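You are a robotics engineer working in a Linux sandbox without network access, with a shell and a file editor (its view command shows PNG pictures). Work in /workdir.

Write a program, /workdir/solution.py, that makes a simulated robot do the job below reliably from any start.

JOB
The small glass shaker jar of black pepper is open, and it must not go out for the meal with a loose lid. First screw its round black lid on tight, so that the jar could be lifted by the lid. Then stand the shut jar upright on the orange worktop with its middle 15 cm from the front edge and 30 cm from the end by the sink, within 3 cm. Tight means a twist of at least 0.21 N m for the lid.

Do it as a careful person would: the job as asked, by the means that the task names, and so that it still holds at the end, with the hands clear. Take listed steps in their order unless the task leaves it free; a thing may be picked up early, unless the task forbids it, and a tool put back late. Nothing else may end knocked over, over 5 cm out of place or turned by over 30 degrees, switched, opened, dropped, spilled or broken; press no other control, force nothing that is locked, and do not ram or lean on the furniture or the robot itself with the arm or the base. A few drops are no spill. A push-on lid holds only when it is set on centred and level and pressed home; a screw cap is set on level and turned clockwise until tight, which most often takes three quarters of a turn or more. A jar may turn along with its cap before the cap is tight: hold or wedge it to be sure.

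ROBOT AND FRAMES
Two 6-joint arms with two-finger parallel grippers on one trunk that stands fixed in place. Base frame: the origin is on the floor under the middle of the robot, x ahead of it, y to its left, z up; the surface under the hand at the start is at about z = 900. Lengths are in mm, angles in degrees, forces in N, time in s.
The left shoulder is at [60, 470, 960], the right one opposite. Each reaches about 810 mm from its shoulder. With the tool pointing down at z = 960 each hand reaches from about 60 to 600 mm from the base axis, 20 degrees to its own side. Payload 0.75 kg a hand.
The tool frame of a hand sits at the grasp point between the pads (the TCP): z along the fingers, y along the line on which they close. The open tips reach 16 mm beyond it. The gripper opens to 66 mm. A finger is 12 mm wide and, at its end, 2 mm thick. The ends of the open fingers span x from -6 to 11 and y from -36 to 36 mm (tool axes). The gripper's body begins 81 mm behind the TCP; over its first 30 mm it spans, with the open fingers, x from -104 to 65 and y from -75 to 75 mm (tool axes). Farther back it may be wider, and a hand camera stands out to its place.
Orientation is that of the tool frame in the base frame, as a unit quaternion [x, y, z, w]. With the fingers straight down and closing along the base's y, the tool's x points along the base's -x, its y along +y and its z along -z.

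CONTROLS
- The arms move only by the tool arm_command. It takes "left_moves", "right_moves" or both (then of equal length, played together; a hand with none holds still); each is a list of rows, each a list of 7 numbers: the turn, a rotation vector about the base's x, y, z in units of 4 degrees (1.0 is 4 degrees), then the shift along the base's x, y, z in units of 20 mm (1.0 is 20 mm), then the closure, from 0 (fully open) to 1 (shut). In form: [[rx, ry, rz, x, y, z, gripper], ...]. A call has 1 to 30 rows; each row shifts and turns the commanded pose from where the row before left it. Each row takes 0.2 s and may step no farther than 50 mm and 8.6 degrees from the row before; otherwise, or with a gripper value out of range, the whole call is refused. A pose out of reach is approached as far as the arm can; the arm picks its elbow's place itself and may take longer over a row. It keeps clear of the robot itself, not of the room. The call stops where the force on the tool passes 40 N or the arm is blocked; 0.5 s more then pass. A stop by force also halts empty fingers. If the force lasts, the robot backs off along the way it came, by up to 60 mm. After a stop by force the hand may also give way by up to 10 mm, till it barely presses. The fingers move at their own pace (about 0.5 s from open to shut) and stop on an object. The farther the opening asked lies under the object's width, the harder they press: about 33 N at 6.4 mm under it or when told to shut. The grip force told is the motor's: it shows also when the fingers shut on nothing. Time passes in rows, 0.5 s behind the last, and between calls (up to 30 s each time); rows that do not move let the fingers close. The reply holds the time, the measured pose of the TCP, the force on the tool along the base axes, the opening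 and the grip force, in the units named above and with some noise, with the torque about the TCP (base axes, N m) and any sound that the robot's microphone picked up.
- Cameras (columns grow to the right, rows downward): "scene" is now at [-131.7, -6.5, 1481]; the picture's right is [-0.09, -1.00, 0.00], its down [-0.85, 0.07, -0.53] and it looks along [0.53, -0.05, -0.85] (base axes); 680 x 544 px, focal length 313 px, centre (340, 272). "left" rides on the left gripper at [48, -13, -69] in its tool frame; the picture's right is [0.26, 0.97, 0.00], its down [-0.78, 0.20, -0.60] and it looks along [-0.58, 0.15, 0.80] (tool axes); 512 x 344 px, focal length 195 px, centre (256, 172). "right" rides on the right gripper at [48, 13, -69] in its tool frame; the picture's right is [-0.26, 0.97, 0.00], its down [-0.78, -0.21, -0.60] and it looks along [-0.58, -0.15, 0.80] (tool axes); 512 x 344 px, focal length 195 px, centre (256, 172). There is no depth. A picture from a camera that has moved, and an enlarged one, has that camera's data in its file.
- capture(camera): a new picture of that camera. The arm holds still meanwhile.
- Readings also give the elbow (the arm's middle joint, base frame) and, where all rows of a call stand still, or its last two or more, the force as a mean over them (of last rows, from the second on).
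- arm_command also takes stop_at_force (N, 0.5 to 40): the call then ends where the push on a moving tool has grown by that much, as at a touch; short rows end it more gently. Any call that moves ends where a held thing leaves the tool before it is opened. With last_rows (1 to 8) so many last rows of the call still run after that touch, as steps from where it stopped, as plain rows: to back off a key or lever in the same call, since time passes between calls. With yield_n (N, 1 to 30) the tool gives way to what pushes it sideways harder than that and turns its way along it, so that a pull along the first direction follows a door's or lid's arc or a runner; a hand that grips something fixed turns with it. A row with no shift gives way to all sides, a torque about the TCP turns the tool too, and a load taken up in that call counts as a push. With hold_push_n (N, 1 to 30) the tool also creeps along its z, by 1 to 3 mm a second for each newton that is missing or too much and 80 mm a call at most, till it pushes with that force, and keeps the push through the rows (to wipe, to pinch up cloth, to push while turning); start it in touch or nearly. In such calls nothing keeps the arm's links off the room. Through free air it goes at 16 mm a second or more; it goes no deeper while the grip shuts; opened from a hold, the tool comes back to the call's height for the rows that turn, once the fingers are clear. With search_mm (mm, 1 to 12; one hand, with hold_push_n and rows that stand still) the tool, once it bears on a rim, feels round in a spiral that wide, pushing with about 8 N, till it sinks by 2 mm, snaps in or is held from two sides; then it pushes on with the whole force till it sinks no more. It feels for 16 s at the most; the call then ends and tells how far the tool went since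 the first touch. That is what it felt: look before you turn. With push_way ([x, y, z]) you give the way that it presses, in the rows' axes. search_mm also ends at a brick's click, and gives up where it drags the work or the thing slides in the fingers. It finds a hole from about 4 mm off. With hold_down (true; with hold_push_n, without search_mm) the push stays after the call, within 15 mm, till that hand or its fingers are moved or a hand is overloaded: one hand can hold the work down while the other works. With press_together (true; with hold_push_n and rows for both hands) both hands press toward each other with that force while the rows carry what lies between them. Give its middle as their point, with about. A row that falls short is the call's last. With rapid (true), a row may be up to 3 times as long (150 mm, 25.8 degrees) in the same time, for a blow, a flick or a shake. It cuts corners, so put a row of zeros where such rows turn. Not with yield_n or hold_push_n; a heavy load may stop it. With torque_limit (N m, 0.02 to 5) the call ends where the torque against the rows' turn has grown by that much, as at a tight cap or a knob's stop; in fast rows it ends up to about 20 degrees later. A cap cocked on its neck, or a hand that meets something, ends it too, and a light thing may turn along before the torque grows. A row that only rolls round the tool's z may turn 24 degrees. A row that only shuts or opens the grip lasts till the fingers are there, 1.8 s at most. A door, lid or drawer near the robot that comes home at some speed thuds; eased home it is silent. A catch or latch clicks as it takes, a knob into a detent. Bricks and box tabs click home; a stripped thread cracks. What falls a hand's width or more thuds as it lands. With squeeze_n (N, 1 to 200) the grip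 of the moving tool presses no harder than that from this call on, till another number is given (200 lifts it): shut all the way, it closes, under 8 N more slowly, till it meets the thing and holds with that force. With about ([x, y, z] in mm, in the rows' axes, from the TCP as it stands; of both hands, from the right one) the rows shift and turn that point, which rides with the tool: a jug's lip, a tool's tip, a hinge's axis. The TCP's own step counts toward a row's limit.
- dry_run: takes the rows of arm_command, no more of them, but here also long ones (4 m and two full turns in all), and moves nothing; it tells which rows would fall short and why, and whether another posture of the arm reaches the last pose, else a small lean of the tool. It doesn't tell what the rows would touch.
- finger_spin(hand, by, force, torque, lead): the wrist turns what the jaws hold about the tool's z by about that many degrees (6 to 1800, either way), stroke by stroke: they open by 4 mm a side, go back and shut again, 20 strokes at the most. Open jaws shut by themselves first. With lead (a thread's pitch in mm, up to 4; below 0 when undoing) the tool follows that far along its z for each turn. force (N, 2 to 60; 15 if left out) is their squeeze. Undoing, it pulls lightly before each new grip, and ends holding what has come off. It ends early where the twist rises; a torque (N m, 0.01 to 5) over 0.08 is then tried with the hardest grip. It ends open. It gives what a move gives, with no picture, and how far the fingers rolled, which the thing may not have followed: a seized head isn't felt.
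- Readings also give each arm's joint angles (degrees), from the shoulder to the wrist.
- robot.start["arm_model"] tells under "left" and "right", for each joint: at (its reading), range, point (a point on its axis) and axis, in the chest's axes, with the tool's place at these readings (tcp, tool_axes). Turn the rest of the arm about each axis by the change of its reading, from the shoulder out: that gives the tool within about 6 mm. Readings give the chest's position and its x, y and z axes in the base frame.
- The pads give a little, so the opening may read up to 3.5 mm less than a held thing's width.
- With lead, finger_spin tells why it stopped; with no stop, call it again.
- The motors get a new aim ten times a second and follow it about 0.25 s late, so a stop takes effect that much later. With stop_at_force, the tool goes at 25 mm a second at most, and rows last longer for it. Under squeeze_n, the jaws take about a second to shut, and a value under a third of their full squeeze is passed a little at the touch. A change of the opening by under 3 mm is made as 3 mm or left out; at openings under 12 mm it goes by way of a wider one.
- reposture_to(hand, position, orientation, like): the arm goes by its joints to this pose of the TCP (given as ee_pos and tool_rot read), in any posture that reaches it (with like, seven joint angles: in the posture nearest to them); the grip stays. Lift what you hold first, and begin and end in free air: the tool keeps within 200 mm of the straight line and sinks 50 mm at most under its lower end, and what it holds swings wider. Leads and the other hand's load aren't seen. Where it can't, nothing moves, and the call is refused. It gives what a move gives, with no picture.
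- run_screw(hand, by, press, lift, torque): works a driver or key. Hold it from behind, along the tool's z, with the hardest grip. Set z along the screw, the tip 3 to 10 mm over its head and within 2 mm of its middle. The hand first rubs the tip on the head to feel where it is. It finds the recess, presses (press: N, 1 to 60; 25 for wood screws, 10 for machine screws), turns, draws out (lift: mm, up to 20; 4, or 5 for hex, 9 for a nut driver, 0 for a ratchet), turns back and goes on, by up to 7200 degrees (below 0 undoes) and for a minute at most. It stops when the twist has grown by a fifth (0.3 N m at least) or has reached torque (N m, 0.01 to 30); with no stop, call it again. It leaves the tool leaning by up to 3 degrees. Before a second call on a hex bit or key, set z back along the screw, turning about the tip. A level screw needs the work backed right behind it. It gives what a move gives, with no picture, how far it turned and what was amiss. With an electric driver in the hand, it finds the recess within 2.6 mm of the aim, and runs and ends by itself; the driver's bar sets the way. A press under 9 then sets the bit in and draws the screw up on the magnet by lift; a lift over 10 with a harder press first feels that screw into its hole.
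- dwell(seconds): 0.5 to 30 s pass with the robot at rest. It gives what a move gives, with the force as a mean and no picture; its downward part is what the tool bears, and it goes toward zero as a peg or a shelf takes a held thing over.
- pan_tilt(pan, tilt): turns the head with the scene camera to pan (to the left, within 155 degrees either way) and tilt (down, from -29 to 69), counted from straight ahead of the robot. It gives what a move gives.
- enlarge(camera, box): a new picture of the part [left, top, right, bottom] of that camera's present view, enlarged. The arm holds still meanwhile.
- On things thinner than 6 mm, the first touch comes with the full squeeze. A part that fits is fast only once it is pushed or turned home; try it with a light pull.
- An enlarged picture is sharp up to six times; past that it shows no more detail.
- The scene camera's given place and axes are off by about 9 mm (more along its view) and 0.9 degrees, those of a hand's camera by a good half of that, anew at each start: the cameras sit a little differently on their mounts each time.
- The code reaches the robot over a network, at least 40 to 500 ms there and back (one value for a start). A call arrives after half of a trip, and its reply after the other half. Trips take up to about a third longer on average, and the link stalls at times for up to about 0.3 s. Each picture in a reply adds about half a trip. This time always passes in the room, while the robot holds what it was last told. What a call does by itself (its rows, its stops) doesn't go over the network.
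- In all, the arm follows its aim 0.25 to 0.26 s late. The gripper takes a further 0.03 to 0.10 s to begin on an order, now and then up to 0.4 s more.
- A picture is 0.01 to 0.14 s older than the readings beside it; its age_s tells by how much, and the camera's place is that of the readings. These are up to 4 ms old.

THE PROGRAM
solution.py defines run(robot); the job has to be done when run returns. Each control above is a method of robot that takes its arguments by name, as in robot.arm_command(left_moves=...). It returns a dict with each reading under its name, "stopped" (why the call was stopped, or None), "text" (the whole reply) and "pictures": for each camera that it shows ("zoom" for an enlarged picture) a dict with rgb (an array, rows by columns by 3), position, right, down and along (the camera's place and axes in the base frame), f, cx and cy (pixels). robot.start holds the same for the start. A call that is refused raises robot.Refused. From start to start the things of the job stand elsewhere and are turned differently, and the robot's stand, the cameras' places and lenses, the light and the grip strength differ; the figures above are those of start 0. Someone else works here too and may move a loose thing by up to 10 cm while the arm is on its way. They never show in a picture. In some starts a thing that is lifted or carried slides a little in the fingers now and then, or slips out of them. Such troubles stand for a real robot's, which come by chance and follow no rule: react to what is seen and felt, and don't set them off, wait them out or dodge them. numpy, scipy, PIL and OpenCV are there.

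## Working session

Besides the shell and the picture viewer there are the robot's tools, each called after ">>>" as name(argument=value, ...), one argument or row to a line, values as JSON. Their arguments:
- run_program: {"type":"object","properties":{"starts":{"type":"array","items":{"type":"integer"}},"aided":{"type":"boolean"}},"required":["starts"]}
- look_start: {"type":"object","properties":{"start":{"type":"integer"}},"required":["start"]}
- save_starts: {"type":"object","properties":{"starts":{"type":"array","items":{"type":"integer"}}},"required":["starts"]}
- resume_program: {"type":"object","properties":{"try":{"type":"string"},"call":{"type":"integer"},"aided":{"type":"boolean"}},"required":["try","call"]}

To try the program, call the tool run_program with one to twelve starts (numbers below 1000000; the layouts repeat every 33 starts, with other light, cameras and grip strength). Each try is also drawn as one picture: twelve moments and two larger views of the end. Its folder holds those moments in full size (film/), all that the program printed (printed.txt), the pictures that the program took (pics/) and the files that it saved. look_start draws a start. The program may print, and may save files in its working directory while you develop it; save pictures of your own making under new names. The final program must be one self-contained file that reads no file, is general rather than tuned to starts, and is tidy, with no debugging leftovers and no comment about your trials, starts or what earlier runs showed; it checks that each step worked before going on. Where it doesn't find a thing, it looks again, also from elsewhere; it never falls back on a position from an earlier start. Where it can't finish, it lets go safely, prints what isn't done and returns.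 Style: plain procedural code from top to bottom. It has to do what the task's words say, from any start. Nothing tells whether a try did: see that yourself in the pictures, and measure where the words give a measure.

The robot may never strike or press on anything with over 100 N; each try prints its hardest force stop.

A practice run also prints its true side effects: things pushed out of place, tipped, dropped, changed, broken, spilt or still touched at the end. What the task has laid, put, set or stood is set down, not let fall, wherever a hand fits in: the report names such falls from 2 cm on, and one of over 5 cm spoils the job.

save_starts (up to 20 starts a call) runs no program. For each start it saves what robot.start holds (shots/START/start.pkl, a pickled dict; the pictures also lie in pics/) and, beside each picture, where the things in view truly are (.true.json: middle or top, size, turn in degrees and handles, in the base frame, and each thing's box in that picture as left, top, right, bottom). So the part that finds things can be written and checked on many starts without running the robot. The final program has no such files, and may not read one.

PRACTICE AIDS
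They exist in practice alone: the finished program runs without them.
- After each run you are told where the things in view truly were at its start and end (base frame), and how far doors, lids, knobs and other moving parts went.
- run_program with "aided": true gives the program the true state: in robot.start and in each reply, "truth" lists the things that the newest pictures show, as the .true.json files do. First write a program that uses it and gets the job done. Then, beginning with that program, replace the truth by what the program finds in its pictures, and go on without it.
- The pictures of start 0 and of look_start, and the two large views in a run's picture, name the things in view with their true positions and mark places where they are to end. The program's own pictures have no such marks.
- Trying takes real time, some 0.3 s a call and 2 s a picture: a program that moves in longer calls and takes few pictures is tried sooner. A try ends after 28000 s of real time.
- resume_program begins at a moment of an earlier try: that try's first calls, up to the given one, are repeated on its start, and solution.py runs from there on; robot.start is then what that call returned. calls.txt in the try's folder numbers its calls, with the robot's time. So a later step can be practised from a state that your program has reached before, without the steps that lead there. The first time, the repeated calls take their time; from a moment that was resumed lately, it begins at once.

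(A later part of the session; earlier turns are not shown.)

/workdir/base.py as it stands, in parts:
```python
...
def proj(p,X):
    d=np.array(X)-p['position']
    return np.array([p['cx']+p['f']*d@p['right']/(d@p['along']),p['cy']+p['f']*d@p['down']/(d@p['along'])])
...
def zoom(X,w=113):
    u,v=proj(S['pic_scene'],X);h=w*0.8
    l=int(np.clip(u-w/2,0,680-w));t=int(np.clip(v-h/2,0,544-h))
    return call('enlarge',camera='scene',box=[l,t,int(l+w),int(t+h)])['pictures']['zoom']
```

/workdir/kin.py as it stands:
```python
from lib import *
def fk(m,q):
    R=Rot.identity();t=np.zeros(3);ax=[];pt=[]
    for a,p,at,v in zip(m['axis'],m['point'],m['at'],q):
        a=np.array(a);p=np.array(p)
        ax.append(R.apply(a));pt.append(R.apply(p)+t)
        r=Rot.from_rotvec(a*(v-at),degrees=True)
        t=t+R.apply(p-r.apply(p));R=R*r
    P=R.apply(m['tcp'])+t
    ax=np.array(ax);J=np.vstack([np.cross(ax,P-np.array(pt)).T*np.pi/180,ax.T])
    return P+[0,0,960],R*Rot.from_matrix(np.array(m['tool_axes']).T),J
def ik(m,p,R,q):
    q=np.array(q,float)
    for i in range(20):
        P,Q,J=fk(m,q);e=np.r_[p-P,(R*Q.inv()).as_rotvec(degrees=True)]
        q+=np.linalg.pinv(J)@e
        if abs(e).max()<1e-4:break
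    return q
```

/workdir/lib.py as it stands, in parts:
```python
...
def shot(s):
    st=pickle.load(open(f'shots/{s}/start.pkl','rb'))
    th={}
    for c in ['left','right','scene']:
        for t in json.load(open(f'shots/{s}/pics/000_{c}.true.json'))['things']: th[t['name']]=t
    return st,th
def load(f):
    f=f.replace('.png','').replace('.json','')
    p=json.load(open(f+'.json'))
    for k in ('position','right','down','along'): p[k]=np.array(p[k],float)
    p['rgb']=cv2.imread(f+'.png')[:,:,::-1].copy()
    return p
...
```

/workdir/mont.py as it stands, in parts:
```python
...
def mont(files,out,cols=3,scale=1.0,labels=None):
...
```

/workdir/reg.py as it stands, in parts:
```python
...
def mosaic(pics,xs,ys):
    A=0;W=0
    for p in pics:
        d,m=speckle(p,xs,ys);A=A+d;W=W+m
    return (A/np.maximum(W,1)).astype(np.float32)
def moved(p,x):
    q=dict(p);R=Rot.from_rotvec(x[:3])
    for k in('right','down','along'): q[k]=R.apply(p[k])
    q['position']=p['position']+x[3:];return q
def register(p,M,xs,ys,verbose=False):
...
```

View /workdir/v/a.png

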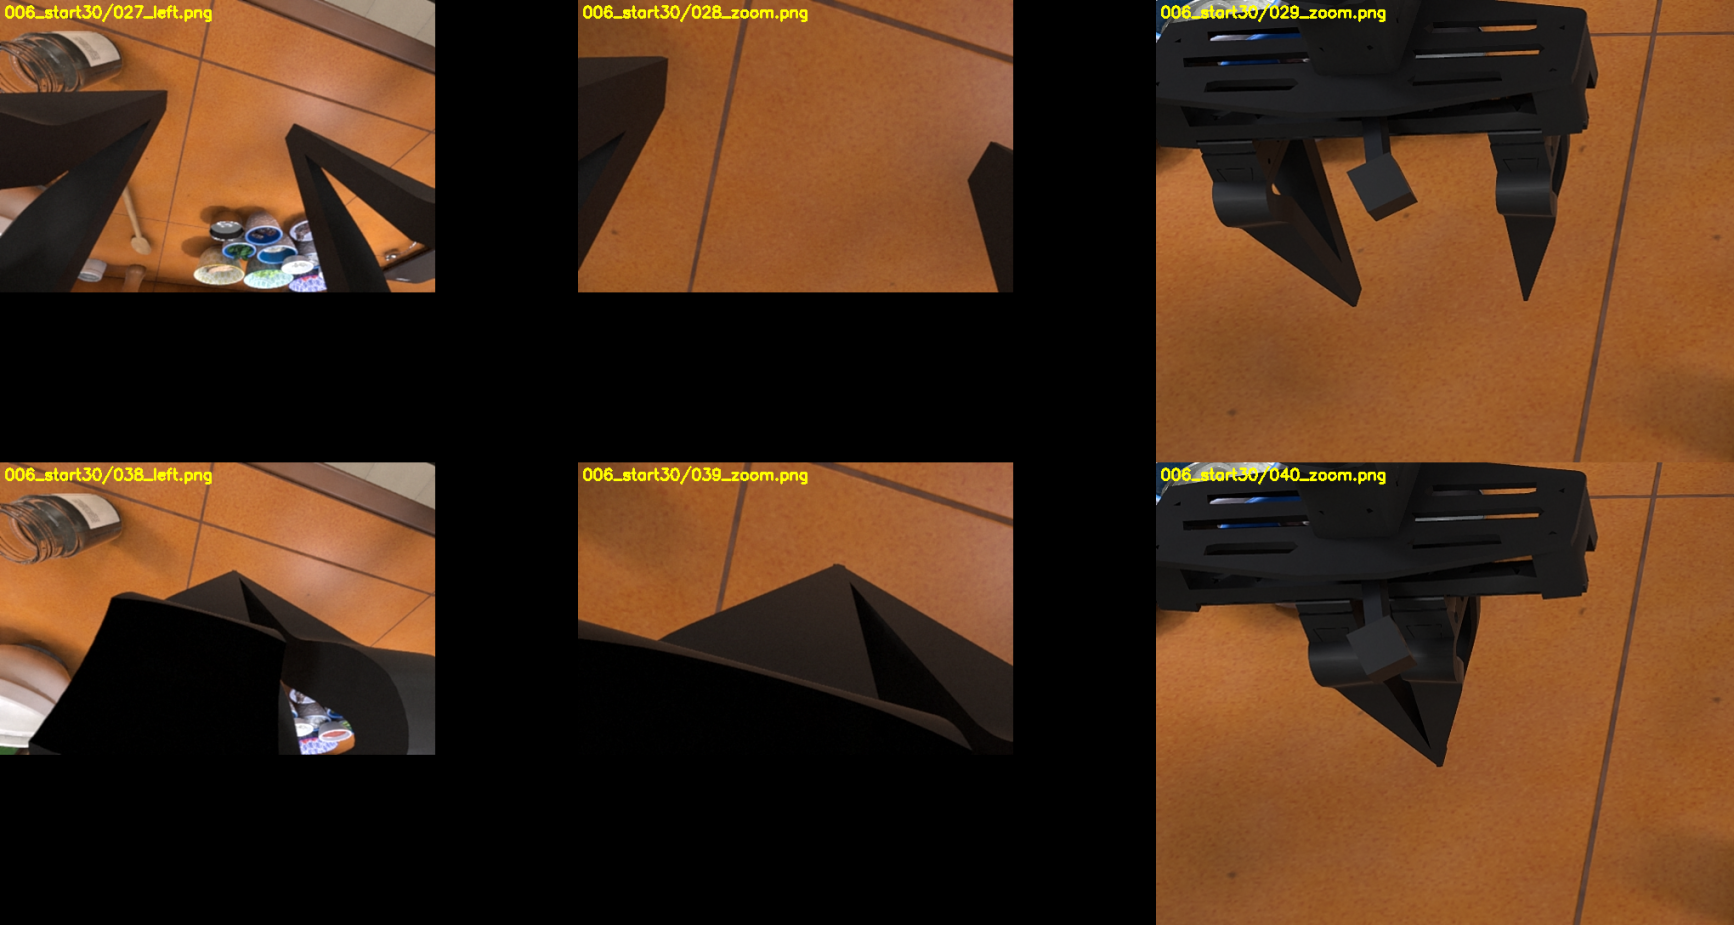

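```bash
cd /workdir; cat > t5.py <<'E'
from reg import *
from scipy.ndimage import map_coordinates
np.set_printoptions(precision=2)
# nominal mount
MT={}
for h in('left','right'):
    T=[];RR=[]
    for s in range(40):
        st,_=shot(s);p=st['pictures'][h];m=st['arm_model'][h];R=Rot.from_quat(st[h+'_tool_rot'])
        T.append(R.inv().apply(p['position']-st[h+'_ee_pos']));RR.append(R.inv().apply([p['right'],p['down'],p['along']]))
    MT[h]=(np.mean(T,0),np.mean(RR,0));print(h,np.mean(T,0),np.std(T,0),np.mean(RR,0).round(4).tolist())
def corners(p):
    g=cv2.GaussianBlur(p['rgb'][...,0].astype(np.float32),(0,0),0.7)
    m=(g<62).astype(np.uint8);m=cv2.morphologyEx(m,cv2.MORPH_OPEN,np.ones((3,3)))
    cs=sorted(cv2.findContours(m,cv2.RETR_EXTERNAL,cv2.CHAIN_APPROX_NONE)[0],key=cv2.contourArea)[-2:]
    cs.sort(key=lambda c:c[:,0,0].mean());out=[]
    for k,c in enumerate(cs):
        a=cv2.approxPolyDP(c,2.0,True)[:,0].astype(float)+0.5
        i=np.argmax(np.where(a[:,1]<200,a@[1 if k==0 else -1,-1.2],-1e9));s=-1 if k==0 else 1
        P=[a[(i+j*s)%len(a)] for j in(-1,0,1,2)]
        L=[]
        for j,(u,v) in enumerate(((P[1],P[0]),(P[1],P[2]),(P[2],P[3]))):
            l=np.linalg.norm(v-u);d=(v-u)/l;n=np.array([-d[1],d[0]])
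            if (j!=1 and l<40) or (j==1 and not 14<l<28): return None
            t=np.arange(4 if j else 7,min(l-3,70));o=np.arange(-4,4.01,0.25)
            X=u+t[:,None,None]*d+o[:,None]*n
            v=abs(np.gradient(map_coordinates(g,[X[...,1]-.5,X[...,0]-.5],order=1),axis=1))**2
            E=u+t[:,None]*d+((v@o)/v.sum(1))[:,None]*n
            L.append(cv2.fitLine(E.astype(np.float32),cv2.DIST_HUBER,0.3,.01,.01).ravel())
            if L[-1][:2]@d<0:L[-1][:2]*=-1
        X=lambda a,b:a[2:]+a[:2]*np.linalg.solve(np.c_[a[:2],-b[:2]],b[2:]-a[2:])[0]
        A,B=X(L[0],L[1]),X(L[1],L[2]);out.append([A+60*L[0][:2],A,B,B+60*L[2][:2]])
    return np.array(out)
D=[]
for s in range(40):
    st,_=shot(s)
    for h in MT:
        try:c=corners(st['pictures'][h])
        except Exception as e:c=None
        if c is not None and len(c)==2:D.append((h,c,s))
EX={}
for s in (8,26,30):
    for h in MT:
        f=sorted(glob.glob(f'runs/006_start{s}/pics/*_{h}.png'))[1:5]
        for ff in f:
            c=corners(load(ff))
            if c is not None and len(c)==2:EX[s,h]=len(D);D.append((h,c,s));break
print(len(D))
def model(g,sg):
    xa,za,xb,zb,th,dx,dy,ex=g
    return np.array([[xa+dx,sg*(33+th+dy),za-20],[xa,sg*(33+th),za],[xa,sg*33,za],[xb,sg*33,zb],[xb+ex,sg*33,zb-20]])
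def dl(p,a,b): d=(b-a)/np.linalg.norm(b-a);return d[0]*(p-a)[1]-d[1]*(p-a)[0]
def one(g,x,h,c):
    t,R=MT[h];cam=moved(dict(position=t,right=R[0],down=R[1],along=R[2],f=194.9,cx=256,cy=172),x);o=[]
    for k,sg in enumerate((-1,1)):
        u=proj(cam,model(g,sg));q=c[k]
        o+=[dl(q[0],u[0],u[1]),dl(q[1],u[0],u[1]),dl(q[1],u[2],u[3]),dl(q[2],u[2],u[3]),dl(q[2],u[3],u[4]),dl(q[3],u[3],u[4])]
    return np.r_[np.array(o)/0.15,np.degrees(x[:3])/0.3,x[3:]/3]
def res(v): return np.concatenate([one(v[:8],v[8+6*i:14+6*i],h,c) for i,(h,c,s) in enumerate(D)])
sp=np.zeros((18*len(D),8+6*len(D)));sp[:,:8]=1
for i in range(len(D)):sp[18*i:18*i+18,8+6*i:14+6*i]=1
r=least_squares(res,np.r_[6,16,-6,16,1,3,8,-4,np.zeros(6*len(D))],jac_sparsity=sp,loss='soft_l1',f_scale=2,x_scale='jac',max_nfev=60)
print(r.x[:8]);X=r.x[8:].reshape(-1,6);print(np.degrees(X[:,:3]).std(0),X[:,3:].std(0),X[:,3:].mean(0),abs(X[:,3:]).max(0));print(np.median(abs(r.fun.reshape(-1,18)[:,:12]),0)*.15)
pickle.dump((MT,{k:X[i] for k,i in EX.items()}),open('v/mt.pkl','wb'))
E
python3 t5.py
cat > t6.py <<'E'
from reg import *
MT,EX=pickle.load(open('v/mt.pkl','rb'))
xs=np.arange(200,720.);ys=np.arange(-350,550.)
for s in (8,26,30):
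    P=f'runs/006_start{s}/pics/'
    zs=sorted(glob.glob(P+'*zoom.png'))[:8];M=mosaic([load(z) for z in zs],xs,ys);C=load(zs[0])['position']
    F=[(h,f) for h in MT for f in sorted(glob.glob(P+f'*_{h}.png'))[1:4]]
    D=[(load(f),*register(load(f),M,xs,ys)) for h,f in F]
    def res(v):
        out=[]
        for i,(p,x,A,uv,w) in enumerate(D):
            d=Rot.from_rotvec([v[0],v[1],0]).apply(A-C);A2=C+d*((900-C[2])/d[:,2:])
            out.append(((proj(moved(p,v[2+6*i:8+6*i]),A2)-uv)*w[:,None]).ravel())
        return np.concatenate(out)
    r=least_squares(res,np.r_[0,0,np.concatenate([d[1] for d in D])],loss='soft_l1',f_scale=0.2,x_scale='jac')
    print(s,np.degrees(r.x[:2]),np.sqrt(np.mean(r.fun**2)),[len(d[2]) for d in D])
    for i,(h,f) in enumerate(F):
        p=D[i][0];q=moved(p,r.x[2+6*i:8+6*i]);t,R=MT[h]
        def tool(c,m):
            Rt=np.array([c['right'],c['down'],c['along']]).T@np.array([m['right'],m['down'],m['along']]);return c['position']-Rt@m['position'],Rot.from_matrix(Rt)
        m0=dict(position=t,right=R[0],down=R[1],along=R[2])
        a,Ra=tool(p,m0);b0,Rb0=tool(q,m0)
        if (s,h) not in EX: continue
        b,Rb=tool(q,moved(m0,EX[s,h]))
        print('  ',h,'nominal mount',b0-a,(Rb0*Ra.inv()).as_rotvec(degrees=True),'fitted',b-a,(Rb*Ra.inv()).as_rotvec(degrees=True))
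E
python3 t6.py
```

```text
left [ 47.73 -12.69 -69.54] [0.47 0.48 0.19] [[0.2562, 0.9666, 0.0001], [-0.7756, 0.2057, -0.5968], [-0.5769, 0.1528, 0.8024]]
right [ 47.81  12.59 -68.89] [0.62 0.52 0.16] [[-0.2561, 0.9667, 0.0002], [-0.7756, -0.2053, -0.597], [-0.577, -0.153, 0.8023]]
25
[10.01 14.38 -0.19 14.37  0.06  5.32  4.55 -3.5 ]
[1.62 0.59 0.5 ] [4.13 3.07 5.84] [ 0.11  1.19 -0.34] [ 7.74  6.17 11.75]
[0.05 0.06 0.16 0.16 0.2  0.14 0.04 0.03 0.14 0.11 0.23 0.12]
8 [ 0.32 -0.48] 0.07475781172007229 [318, 286, 339, 176, 267, 289]
   left nominal mount [-3.56 -9.83  3.53] [-1.35  1.12  1.17] fitted [-3.42 -9.67  2.63] [-0.39 -0.38  1.41]
   left nominal mount [-1.69 -8.36  3.55] [-1.85  0.95  1.14] fitted [-1.91 -8.24  2.65] [-0.53  2.14  1.37]
   left nominal mount [-2.3  -9.75  3.54] [-1.63  1.16  1.15] fitted [-2.35 -9.52  2.64] [0.13 0.92 1.37]
   right nominal mount [-14.95 -11.59   6.54] [ 2.6   3.72 -4.95] fitted [-11.61 -13.97   2.55] [ 1.48  4.28 -5.3 ]
   right nominal mount [-14.11 -17.34   6.62] [ 2.46  3.18 -4.96] fitted [-12.49 -13.22   3.01] [ 2.09  2.   -5.36]
   right nominal mount [-15.76 -14.4    6.64] [ 2.36  3.49 -4.98] fitted [-11.79 -13.1    2.75] [ 1.22  3.01 -5.33]
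26 [-0.31 -0.06] 0.07084210176659163 [335, 325, 355, 213, 250, 284]
   right nominal mount [-4.91  5.93 -2.8 ] [ 0.5  -0.99  3.23] fitted [-7.96  9.   -3.68] [0.11 0.54 2.88]
   right nominal mount [-6.46 15.1  -2.73] [ 0.75 -1.5   3.22] fitted [-8.95 11.58 -3.66] [-0.69 -2.14  2.87]
   right nominal mount [-3.44 11.02 -2.69] [ 0.51 -1.3   3.23] fitted [-7.74 10.63 -3.6 ] [-0.92 -0.61  2.88]
30 [ 0.51 -0.09] 0.08682959928969221 [276, 202, 281, 203, 313, 252]
   left nominal mount [-12.41  -5.87  -5.2 ] [-0.37  1.7   1.48] fitted [-14.2    1.6    0.55] [1.62 0.4  1.92]
   left nominal mount [-5.64  6.95 -5.47] [-0.72  1.48  1.53] fitted [-12.46   3.64   0.42] [0.24 3.65 2.04]
   left nominal mount [-6.1  -0.92 -5.28] [-0.61  1.66  1.53] fitted [-12.91   2.35   0.65] [1.67 2.34 1.99]
```

```bash
cd /workdir; python3 - <<'E'
s=open('t5.py').read()
i=s.index("def model(g,sg)")
s=s[:i]+'''
pickle.dump((MT,D,EX),open('v/cor.pkl','wb'))
'''
s=s.replace("g<62","g<0.55*np.median(g[100:170,225:290])")
open('t5.py','w').write(s)
E
python3 t5.py | tail -1
cat > t7.py <<'E'
from reg import *
MT,D,EX=pickle.load(open('v/cor.pkl','rb'))
def model(g,sg):
    xa,za,xb,zb,dx,dy,ex,ey,yb,ax,bx=g[:11]
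    xa+=sg*ax;xb+=sg*bx
    return np.array([[xa+dx,sg*(33+dy),za-20],[xa,sg*33,za],[xb,sg*(33+yb),zb],[xb+ex,sg*(33+ey),zb-20]])
def dl(p,a,b): d=(b-a)/np.linalg.norm(b-a);return d[0]*(p-a)[1]-d[1]*(p-a)[0]
def one(g,x,h,c):
    t,R=MT[h];cam=moved(dict(position=t,right=R[0],down=R[1],along=R[2],f=194.9,cx=256,cy=172),x);o=[]
    for k,sg in enumerate((-1,1)):
        u=proj(cam,model(g,sg));q=c[k]
        o+=[dl(q[0],u[0],u[1]),dl(q[1],u[0],u[1]),dl(q[1],u[1],u[2]),dl(q[2],u[1],u[2]),dl(q[2],u[2],u[3]),dl(q[3],u[2],u[3])]
    return np.r_[np.array(o)/0.2,np.degrees(x[:3])/0.3,x[3:]/4]
N=11
def res(v): return np.concatenate([one(v[:N].copy(),v[N+6*i:N+6+6*i],h,c) for i,(h,c,s) in enumerate(D)])
def jac(v):
    J=np.zeros((18*len(D),len(v)));r0=res(v)
    for k in range(N): w=v.copy();w[k]+=1e-5;J[:,k]=(res(w)-r0)/1e-5
    for k in range(6):
        w=v.copy();w[N+k::6]+=1e-6;d=(res(w)-r0)/1e-6
        for i in range(len(D)):J[18*i:18*i+18,N+6*i+k]=d[18*i:18*i+18]
    return J
r=least_squares(res,np.r_[6,16,-6,16,3,8,-4,0,0,0,0,np.zeros(6*len(D))],jac=jac,loss='soft_l1',f_scale=2,x_scale='jac',max_nfev=60)
print(r.x[:N],np.sqrt(np.diag(np.linalg.inv(r.jac.T@r.jac)))[:N]);X=r.x[N:].reshape(-1,6);print(np.degrees(X[:,:3]).std(0),X[:,3:].std(0),X[:,3:].mean(0),abs(X[:,3:]).max(0));print(np.median(abs(r.fun.reshape(-1,18)[:,:12]),0)*.2)
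for h in MT:
    k=[d[0]==h for d in D];print(h,sum(k),np.degrees(X[k,:3]).mean(0),X[k,3:].mean(0),np.median(r.fun.reshape(-1,18)[k,:12],0)*.2)
pickle.dump((MT,{k:X[i] for k,i in EX.items()}),open('v/mt.pkl','wb'))
E
python3 t7.py; python3 t6.py
```

```text
13
[12.48 11.28  2.76 10.37  4.3   7.99 -6.87  1.41 -0.4  -0.02 -0.03] [1.23 1.34 1.24 1.35 0.1  0.31 0.16 0.09 0.06 0.04 0.07]
[0.26 0.23 0.25] [3.76 2.53 5.15] [ 0.25  0.19 -0.13] [ 9.95  4.44 10.9 ]
[0.04 0.09 0.1  0.07 0.04 0.08 0.02 0.08 0.12 0.08 0.06 0.11]
left 7 [ 0.1  -0.01 -0.16] [ 0.62 -1.    0.16] [ 0.   -0.09  0.03  0.01 -0.02 -0.02  0.01 -0.07 -0.01 -0.02 -0.02  0.02]
right 6 [-0.04  0.    0.23] [-0.18  1.57 -0.46] [-0.03  0.18  0.05 -0.06  0.04  0.01 -0.03  0.09  0.08 -0.    0.01 -0.05]
8 [ 0.32 -0.48] 0.07475781172007229 [318, 286, 339, 176, 267, 289]
26 [-0.31 -0.06] 0.07084210176659163 [335, 325, 355, 213, 250, 284]
   right nominal mount [-4.91  5.93 -2.8 ] [ 0.5  -0.99  3.23] fitted [-6.8   7.05 -6.37] [ 0.74 -0.98  3.47]
   right nominal mount [-6.46 15.1  -2.73] [ 0.75 -1.5   3.22] fitted [-7.18 13.05 -6.32] [ 0.7  -1.27  3.47]
   right nominal mount [-3.44 11.02 -2.69] [ 0.51 -1.3   3.23] fitted [-5.48 10.27 -6.27] [ 0.65 -1.11  3.48]
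30 [ 0.51 -0.09] 0.08682959928969221 [276, 202, 281, 203, 313, 252]
```

```bash
cd /workdir; cat > t8.py <<'E'
from reg import *
from scipy.ndimage import map_coordinates
MT,_,_=pickle.load(open('v/cor.pkl','rb'))
def sample(im,uv): return map_coordinates(im,[uv[...,1]-.5,uv[...,0]-.5],order=1,mode='nearest')
def model(g,sg):
    xa,za,xb,zb,dx,dy,ex,ey,yb=g
    return np.array([[xa+dx,sg*(33+dy),za-20],[xa,sg*33,za],[xb,sg*(33+yb),zb],[xb+ex,sg*(33+ey),zb-20]])
def pts(g):
    P=[];T=[]
    for sg in(-1,1):
        m=model(g,sg)
        for a,b,t in ((m[0],m[1],np.linspace(0,.9,12)),(m[1],m[2],np.linspace(.2,.8,6)),(m[2],m[3],np.linspace(.15,1,12))):
            P.append(a+t[:,None]*(b-a));T.append(np.tile((b-a)*sg*.01,(len(t),1)))
    return np.vstack(P),np.vstack(T)
def cam0(h):
    t,R=MT[h];return dict(position=t,right=R[0],down=R[1],along=R[2],f=194.9,cx=256,cy=172)
G=np.array([10,14,0.3,13.1,4.3,8,-6.9,1.4,-.4])
def fit(p,h):
    im=cv2.GaussianBlur(np.sqrt(p['rgb'][...,0].astype(np.float32)),(0,0),0.8);lin=cv2.GaussianBlur(p['rgb'][...,0].astype(np.float32),(0,0),0.8)
    P,T=pts(G);c=cam0(h);d=proj(c,P+T)-proj(c,P);n=np.c_[-d[:,1],d[:,0]]/np.linalg.norm(d,axis=1)[:,None]
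    g=np.mgrid[-18:18.1:1.5,-12:12.1:1.5,-21:21.1:1.5].reshape(3,-1).T
    uv=proj(c,P[None]-g[:,None]);sc=np.clip(sample(im,uv+4*n)-sample(im,uv-4*n),-3,3).mean(1)
    x=np.r_[0,0,0,g[sc.argmax()]]
    for reach in(6,3,3):
        uv=proj(moved(c,x),P);o=np.arange(-reach,reach+.01,.25)
        gr=np.gradient(sample(lin,uv[:,None]+o[:,None]*n[:,None]),axis=1)*4
        w=np.clip(gr-0.5*gr.max(1,keepdims=True),0,None)+1e-9;E=uv+((w@o)/w.sum(1))[:,None]*n;ok=gr.max(1)>6
        r=least_squares(lambda x:np.r_[((proj(moved(c,x),P)-E)*n).sum(1)[ok]/.4,np.degrees(x[:3])/.3],x,loss='cauchy');x=r.x
    return x,E,n,ok,sc.max(),(abs(r.fun[:-3])<1.5).sum()/len(P)
D=[];EX={}
for s in range(40):
    st,_=shot(s)
    for h in MT: D.append((h,*fit(st['pictures'][h],h)));EX[s,h]=len(D)-1
print(np.sort([d[5] for d in D]),np.sort([d[6] for d in D]))
N=9;K=66
def res(v):
    P,_=pts(v[:N]);o=[]
    for i,(h,_,E,n,ok,_,_) in enumerate(D):
        x=v[N+6*i:N+6+6*i];o+=[((proj(moved(cam0(h),x),P)-E)*n).sum(1)*ok/.4,np.degrees(x[:3])/.3,x[3:]/5]
    return np.concatenate(o)
def jac(v):
    J=np.zeros((K*len(D),len(v)));r0=res(v)
    for k in range(N): w=v.copy();w[k]+=1e-5;J[:,k]=(res(w)-r0)/1e-5
    for k in range(6):
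        w=v.copy();w[N+k::6]+=1e-6;d=(res(w)-r0)/1e-6
        for i in range(len(D)):J[K*i:K*i+K,N+6*i+k]=d[K*i:K*i+K]
    return J
r=least_squares(res,np.r_[G,np.concatenate([d[1] for d in D])],jac=jac,loss='soft_l1',f_scale=2,x_scale='jac',max_nfev=20)
print(r.x[:N],np.sqrt(np.diag(np.linalg.inv(r.jac.T@r.jac)))[:N]);X=r.x[N:].reshape(-1,6);print(np.degrees(X[:,:3]).std(0),X[:,3:].std(0),X[:,3:].mean(0),abs(X[:,3:]).max(0))
for h in MT:
    k=[d[0]==h for d in D];print(h,sum(k),np.degrees(X[k,:3]).mean(0),X[k,3:].mean(0))
pickle.dump((MT,{k:X[i] for k,i in EX.items()}),open('v/mt.pkl','wb'))
E
python3 t8.py; python3 t6.py
```

```text
[2.6  2.62 2.68 2.7  2.71 2.77 2.78 2.8  2.82 2.83 2.85 2.86 2.9  2.9  2.94 2.94 2.95 2.96 2.97 2.97 2.97 2.97 2.97 2.97 2.98 2.98 2.98 2.98 2.99 2.99 2.99 2.99 2.99
 2.99 3.   3.   3.   3.   3.   3.   3.   3.   3.   3.   3.   3.   3.   3.   3.   3.   3.   3.   3.   3.   3.   3.   3.   3.   3.   3.   3.   3.   3.   3.   3.   3.
 3.   3.   3.   3.   3.   3.   3.   3.   3.   3.   3.   3.   3.   3.  ] [0.75 0.78 0.85 0.85 0.87 0.88 0.88 0.88 0.92 0.92 0.92 0.92 0.95 0.95 0.95 0.95 0.95 0.97 0.97 0.97 0.97 0.97 0.97 0.98 0.98 0.98 0.98 0.98 0.98 0.98 0.98 0.98 0.98
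 0.98 0.98 0.98 1.   1.   1.   1.   1.   1.   1.   1.   1.   1.   1.   1.   1.   1.   1.   1.   1.   1.   1.   1.   1.   1.   1.   1.   1.   1.   1.   1.   1.   1.
 1.   1.   1.   1.   1.   1.   1.   1.   1.   1.   1.   1.   1.   1.  ]
[ 8.91 15.31 -0.67 14.16  4.36  7.91 -6.85  1.32 -0.49] [0.63 0.65 0.63 0.66 0.08 0.25 0.11 0.05 0.04]
[0.23 0.18 0.35] [4.75 2.89 5.46] [0.01 0.63 0.06] [11.05  7.53 12.17]
left 40 [ 0.06 -0.   -0.25] [-0.42  0.4   0.84]
right 40 [-0.09  0.    0.21] [ 0.43  0.86 -0.71]
8 [ 0.32 -0.48] 0.07475781172007229 [318, 286, 339, 176, 267, 289]
   left nominal mount [-3.56 -9.83  3.53] [-1.35  1.12  1.17] fitted [-3.83 -8.3   3.88] [-1.29  0.91  0.84]
   left nominal mount [-1.69 -8.36  3.55] [-1.85  0.95  1.14] fitted [-3.14 -8.88  3.95] [-1.66  1.05  0.81]
   left nominal mount [-2.3  -9.75  3.54] [-1.63  1.16  1.15] fitted [-3.63 -8.97  3.93] [-1.44  1.07  0.82]
   right nominal mount [-14.95 -11.59   6.54] [ 2.6   3.72 -4.95] fitted [-12.52 -13.3    3.72] [ 2.71  3.72 -4.97]
   right nominal mount [-14.11 -17.34   6.62] [ 2.46  3.18 -4.96] fitted [-12.95 -14.36   4.07] [ 2.43  3.29 -4.97]
   right nominal mount [-15.76 -14.4    6.64] [ 2.36  3.49 -4.98] fitted [-12.88 -13.44   3.89] [ 2.43  3.58 -4.99]
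26 [-0.31 -0.06] 0.07084210176659163 [335, 325, 355, 213, 250, 284]
   left nominal mount [ -0.73  -9.4  -12.94] [-0.23 -2.93 -0.04] fitted [-7.99 -1.95 -4.33] [-0.09 -2.95 -0.4 ]
   left nominal mount [ -1.47   7.33 -12.65] [ 0.11 -2.49 -0.11] fitted [-8.04 -0.89 -4.19] [ 0.11 -2.35 -0.46]
   left nominal mount [  2.93  -1.03 -12.63] [ 0.03 -2.8  -0.07] fitted [-7.65 -1.58 -4.25] [ 0.14 -2.7  -0.43]
   right nominal mount [-4.91  5.93 -2.8 ] [ 0.5  -0.99  3.23] fitted [-9.36  9.65 -2.42] [ 0.66 -1.01  3.48]
   right nominal mount [-6.46 15.1  -2.73] [ 0.75 -1.5   3.22] fitted [-9.38 10.09 -2.4 ] [ 0.74 -1.34  3.47]
   right nominal mount [-3.44 11.02 -2.69] [ 0.51 -1.3   3.23] fitted [-9.15  9.98 -2.35] [ 0.62 -1.19  3.49]
30 [ 0.51 -0.09] 0.08682959928969221 [276, 202, 281, 203, 313, 252]
   left nominal mount [-12.41  -5.87  -5.2 ] [-0.37  1.7   1.48] fitted [-14.62   3.19   2.12] [-0.24  1.47  1.26]
   left nominal mount [-5.64  6.95 -5.47] [-0.72  1.48  1.53] fitted [-13.89   2.87   2.01] [-0.51  1.66  1.32]
   left nominal mount [-6.1  -0.92 -5.28] [-0.61  1.66  1.53] fitted [-14.38   3.     2.25] [-0.34  1.62  1.32]
   right nominal mount [-17.22  -2.18   6.74] [ 1.28  2.44 -2.03] fitted [-12.53  -2.59   3.21] [ 1.11  2.23 -1.69]
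   right nominal mount [-12.34  -8.16   6.75] [ 0.58  2.13 -1.94] fitted [-12.86  -3.28   3.5 ] [ 0.82  1.99 -1.61]
   right nominal mount [-16.38  -6.47   6.58] [ 0.9   2.41 -1.95] fitted [-13.09  -3.     3.16] [ 0.95  2.14 -1.62]
```

```bash
cd /workdir; cat > t9.py <<'E'
from kin import *
k=[0,1,3,4,5,6]
for s in(14,24):
  for h in('left','right'):
    st,_=shot(s);m=st['arm_model'][h]
    L=pickle.load(open(f'runs/005_start{s}/log.pkl','rb'));E=[];T=[];M=[];qp=None
    for n,a,r,c,tag in L:
        if n!='arm_command' or h+'_moves' not in a:continue
        q=np.array(r[h+'_joint angles']);qc=ik(m,c[h][0],Rot.from_quat(c[h][1]),q);J=fk(m,q)[2]
        if qp is not None:
            E.append((qc-q)[k]);T.append((J[:3].T@r[h+'_contact_force']*180/np.pi/1000+J[3:].T@r[h+'_torque'])[k]);M.append((q-qp)[k])
        qp=q
    E=np.array(E);T=np.array(T);M=np.array(M);print(s,h)
    F=[np.polyfit(T[:,j],E[:,j],1) for j in range(6)]
    print('  slope',np.array([f[0] for f in F]),'res',np.array([np.std(E[:,j]-np.polyval(F[j],T[:,j])) for j in range(6)]),'sd',E.std(0),'Tmean',T.mean(0))
    up=np.array([np.median(E[M[:,j]>.25,j]) for j in range(6)]);dn=np.array([np.median(E[M[:,j]<-.25,j]) for j in range(6)])
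    print('  band',(up-dn)/2,'mid',(up+dn)/2,'scatter',np.array([np.std(E[M[:,j]>.25,j]) for j in range(6)]))
E
python3 t9.py
```

```text
14 left
  slope [-0.22  0.05 -0.13  0.11  0.12 -2.71] res [0.15 0.62 0.27 0.19 0.27 0.2 ] sd [0.16 0.62 0.54 0.19 0.34 0.22] Tmean [-0.01  0.43  0.03 -0.01 -0.24 -0.  ]
  band [0.17 0.73 0.48 0.26 0.3  0.22] mid [ 0.46 -0.11 -0.3  -0.74 -0.32  0.41] scatter [0.13 0.37 0.36 0.22 0.17 0.14]
14 right
  slope [   0.09   -0.3    -0.14  676.28   -5.29 1425.87] res [  0.94   0.61   2.81 390.01  15.59 386.54] sd [  0.94   0.91   2.85 392.23  16.95 392.21] Tmean [-0.06  0.55  0.71  0.01  0.34 -0.01]
  band [  0.42   0.73   0.31 -17.9  -14.88 -18.23] mid [-1.42  3.44  8.63 -0.25 -8.58 -7.27] scatter [  1.01   0.92   3.18 497.12  13.94 245.35]
24 left
  slope [-0.31  0.07 -0.13  0.01  0.11 -5.05] res [0.19 0.64 0.27 0.17 0.31 0.23] sd [0.21 0.64 0.59 0.17 0.37 0.26] Tmean [-0.08  0.47 -0.16 -0.04 -0.39 -0.  ]
  band [0.2  0.93 0.53 0.22 0.32 0.19] mid [ 0.47 -0.03 -0.51 -0.78 -0.04  0.45] scatter [0.21 0.51 0.33 0.15 0.26 0.24]
24 right
  slope [   0.1    -0.33   -0.18 1212.8    -5.84  -82.88] res [  0.89   0.65   2.85 227.06  15.19 235.19] sd [  0.9    0.99   2.89 235.33  16.4  235.29] Tmean [-0.13  0.35  0.56  0.02  0.28  0.01]
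  band [  0.37   0.69   0.18 -16.94 -14.51 -16.18] mid [-1.5   3.12  8.9   0.42 -9.32 -6.58] scatter [  0.95   0.89   2.8  271.65  13.17 193.75]
```

```bash
cd /workdir; python3 - <<'E'
from kin import *
for f,idx in(('005_start14',[1,53,54,56,58,75,90,105]),('004_start2',[31,34,35,38])):
  L=pickle.load(open(f'runs/{f}/log.pkl','rb'))
  for i in idx:
    n,k,r,c,tag=L[i]
    ex=[l for l in r['text'].split('\n') if not l.startswith(('left_','right_','chest','head','clock','left joints','right joints','taken'))]
    print(i,n,r.get('right_joint angles'),r.get('right_ee_pos'),c['right'][0],ex)
E
```

```text
1 arm_command [56.6, 4.7, 0.0, 109.0, -63.5, 4.5, 70.1] [368.0, -28.6, 1046.8] [ 380.  -20. 1030.] ["right hand out of reach, approached as far as the arm can: row 11 (row 11: the arm can't take that pose from this posture; short by 4.0 mm and 3.0 degrees)"]
53 arm_command [56.5, 5.3, 0.0, 109.9, -77.7, 4.1, 83.9] [368.0, -29.3, 1037.6] [ 380.  -20. 1030.] []
54 arm_command [56.2, 5.5, 0.0, 109.7, -73.5, 2.6, 80.1] [366.8, -27.2, 1037.3] [ 382.87   -9.42 1029.89] ["right hand out of reach, approached as far as the arm can: row 1 (row 1: the arm can't take that pose from this posture; short by 5.0 mm and 2.0 degrees)"]
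56 arm_command [59.7, 5.4, 0.0, 110.7, -82.3, 7.2, 90.1] [350.7, -21.8, 1030.6] [ 361.08  -10.17 1032.72] []
58 arm_command [58.6, 5.4, 0.0, 112.0, -88.6, 9.1, 95.3] [362.8, -35.3, 1023.9] [ 377.69  -19.33 1023.2 ] []
75 arm_command [56.4, 5.9, 0.0, 105.6, -19.5, 8.3, 28.5] [368.6, -22.8, 1044.2] [ 374.81  -14.58 1026.  ] []
90 arm_command [57.7, 7.7, 0.0, 100.9, -20.2, 12.2, 27.0] [369.8, -8.3, 1054.1] [ 373.35   -1.23 1018.37] []
105 arm_command [47.9, -5.4, 0.0, 117.4, 26.9, 10.2, -24.6] [369.4, -103.4, 1049.1] [ 373.35 -101.23 1024.37] []
31 arm_command [66.7, 2.6, 0.0, 110.6, -17.9, -4.4, 18.2] [268.5, 25.4, 1073.2] [ 269.53   32.7  1075.  ] []
34 arm_command [66.7, 18.3, 0.0, 111.8, -5.0, -21.8, 4.5] [279.4, 56.1, 970.0] [281.07  60.39 965.  ] []
35 arm_command [66.7, 19.0, 0.0, 111.9, -4.3, -22.3, 3.7] [279.9, 56.1, 964.1] [281.07  60.39 965.  ] []
38 arm_command [66.8, 30.0, 0.0, 94.8, -5.3, -16.2, 4.7] [306.0, 117.8, 954.8] [308. 125. 955.] []
```

```bash
cd /workdir; cat > t10.py <<'E'
from reg import *
# nominal mount from still captures
for h in('left','right'):
    T=[];RR=[]
    for s in(8,26,30):
        L=pickle.load(open(f'runs/006_start{s}/log.pkl','rb'));fs=sorted(glob.glob(f'runs/006_start{s}/pics/*_{h}.png'))[1:];k=0
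        for i,(n,a,r,c,_) in enumerate(L):
            if n=='capture' and a['camera']==h:
                p=load(fs[k]);k+=1;st=L[i-1][2];R=Rot.from_quat(st[h+'_tool_rot'])
                T.append(R.inv().apply(p['position']-st[h+'_ee_pos']));RR.append(R.inv().apply([p['right'],p['down'],p['along']]))
    print(h,np.median(T,0),np.std(T,0),np.mean(RR,0).round(4).tolist())
ims=[]
for s,t in((8,[.32,-.48]),(26,[-.31,-.06]),(30,[.51,-.09])):
    st,th=shot(s);zs=[moved(load(z),np.r_[np.radians(t),0,0,0,0]) for z in sorted(glob.glob(f'runs/006_start{s}/pics/*zoom.png'))[:8]]
    for name,w in(('spice jar',150),):
        X=th[name]['centre'];z=min(zs,key=lambda z:np.linalg.norm(proj(z,X)-[340,272]));u,v=proj(z,X)
        ims.append(cv2.resize(cv2.getRectSubPix(z['rgb'],(200,2*w),(u,v))[:,:,::-1],None,fx=2,fy=2,interpolation=cv2.INTER_CUBIC))
p=load('runs/004_start2/pics/042_right');J=np.array([308,125,900.]);d=J-p['position'];d[2]=0;d/=np.linalg.norm(d);n=np.cross(d,[0,0,1])
a=np.arange(-40,40,.2);z=np.arange(115,-5,-.2);uv=proj(p,J+a[None,:,None]*n+z[:,None,None]*np.array([0,0,1])).astype(np.float32)-.5
ims.append(cv2.remap(p['rgb'],uv[...,0],uv[...,1],cv2.INTER_CUBIC)[:,:,::-1])
mont(ims,'v/a.png',4,1)
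E
python3 t10.py
```

```text
left [ 47.75 -12.17 -69.58] [0.37 0.36 0.18] [[0.2551, 0.9669, -0.0005], [-0.7759, 0.2044, -0.5968], [-0.577, 0.1527, 0.8023]]
right [ 47.29  12.81 -68.85] [0.53 0.34 0.1 ] [[-0.2568, 0.9665, -0.0003], [-0.7757, -0.2063, -0.5964], [-0.5765, -0.1529, 0.8027]]
```

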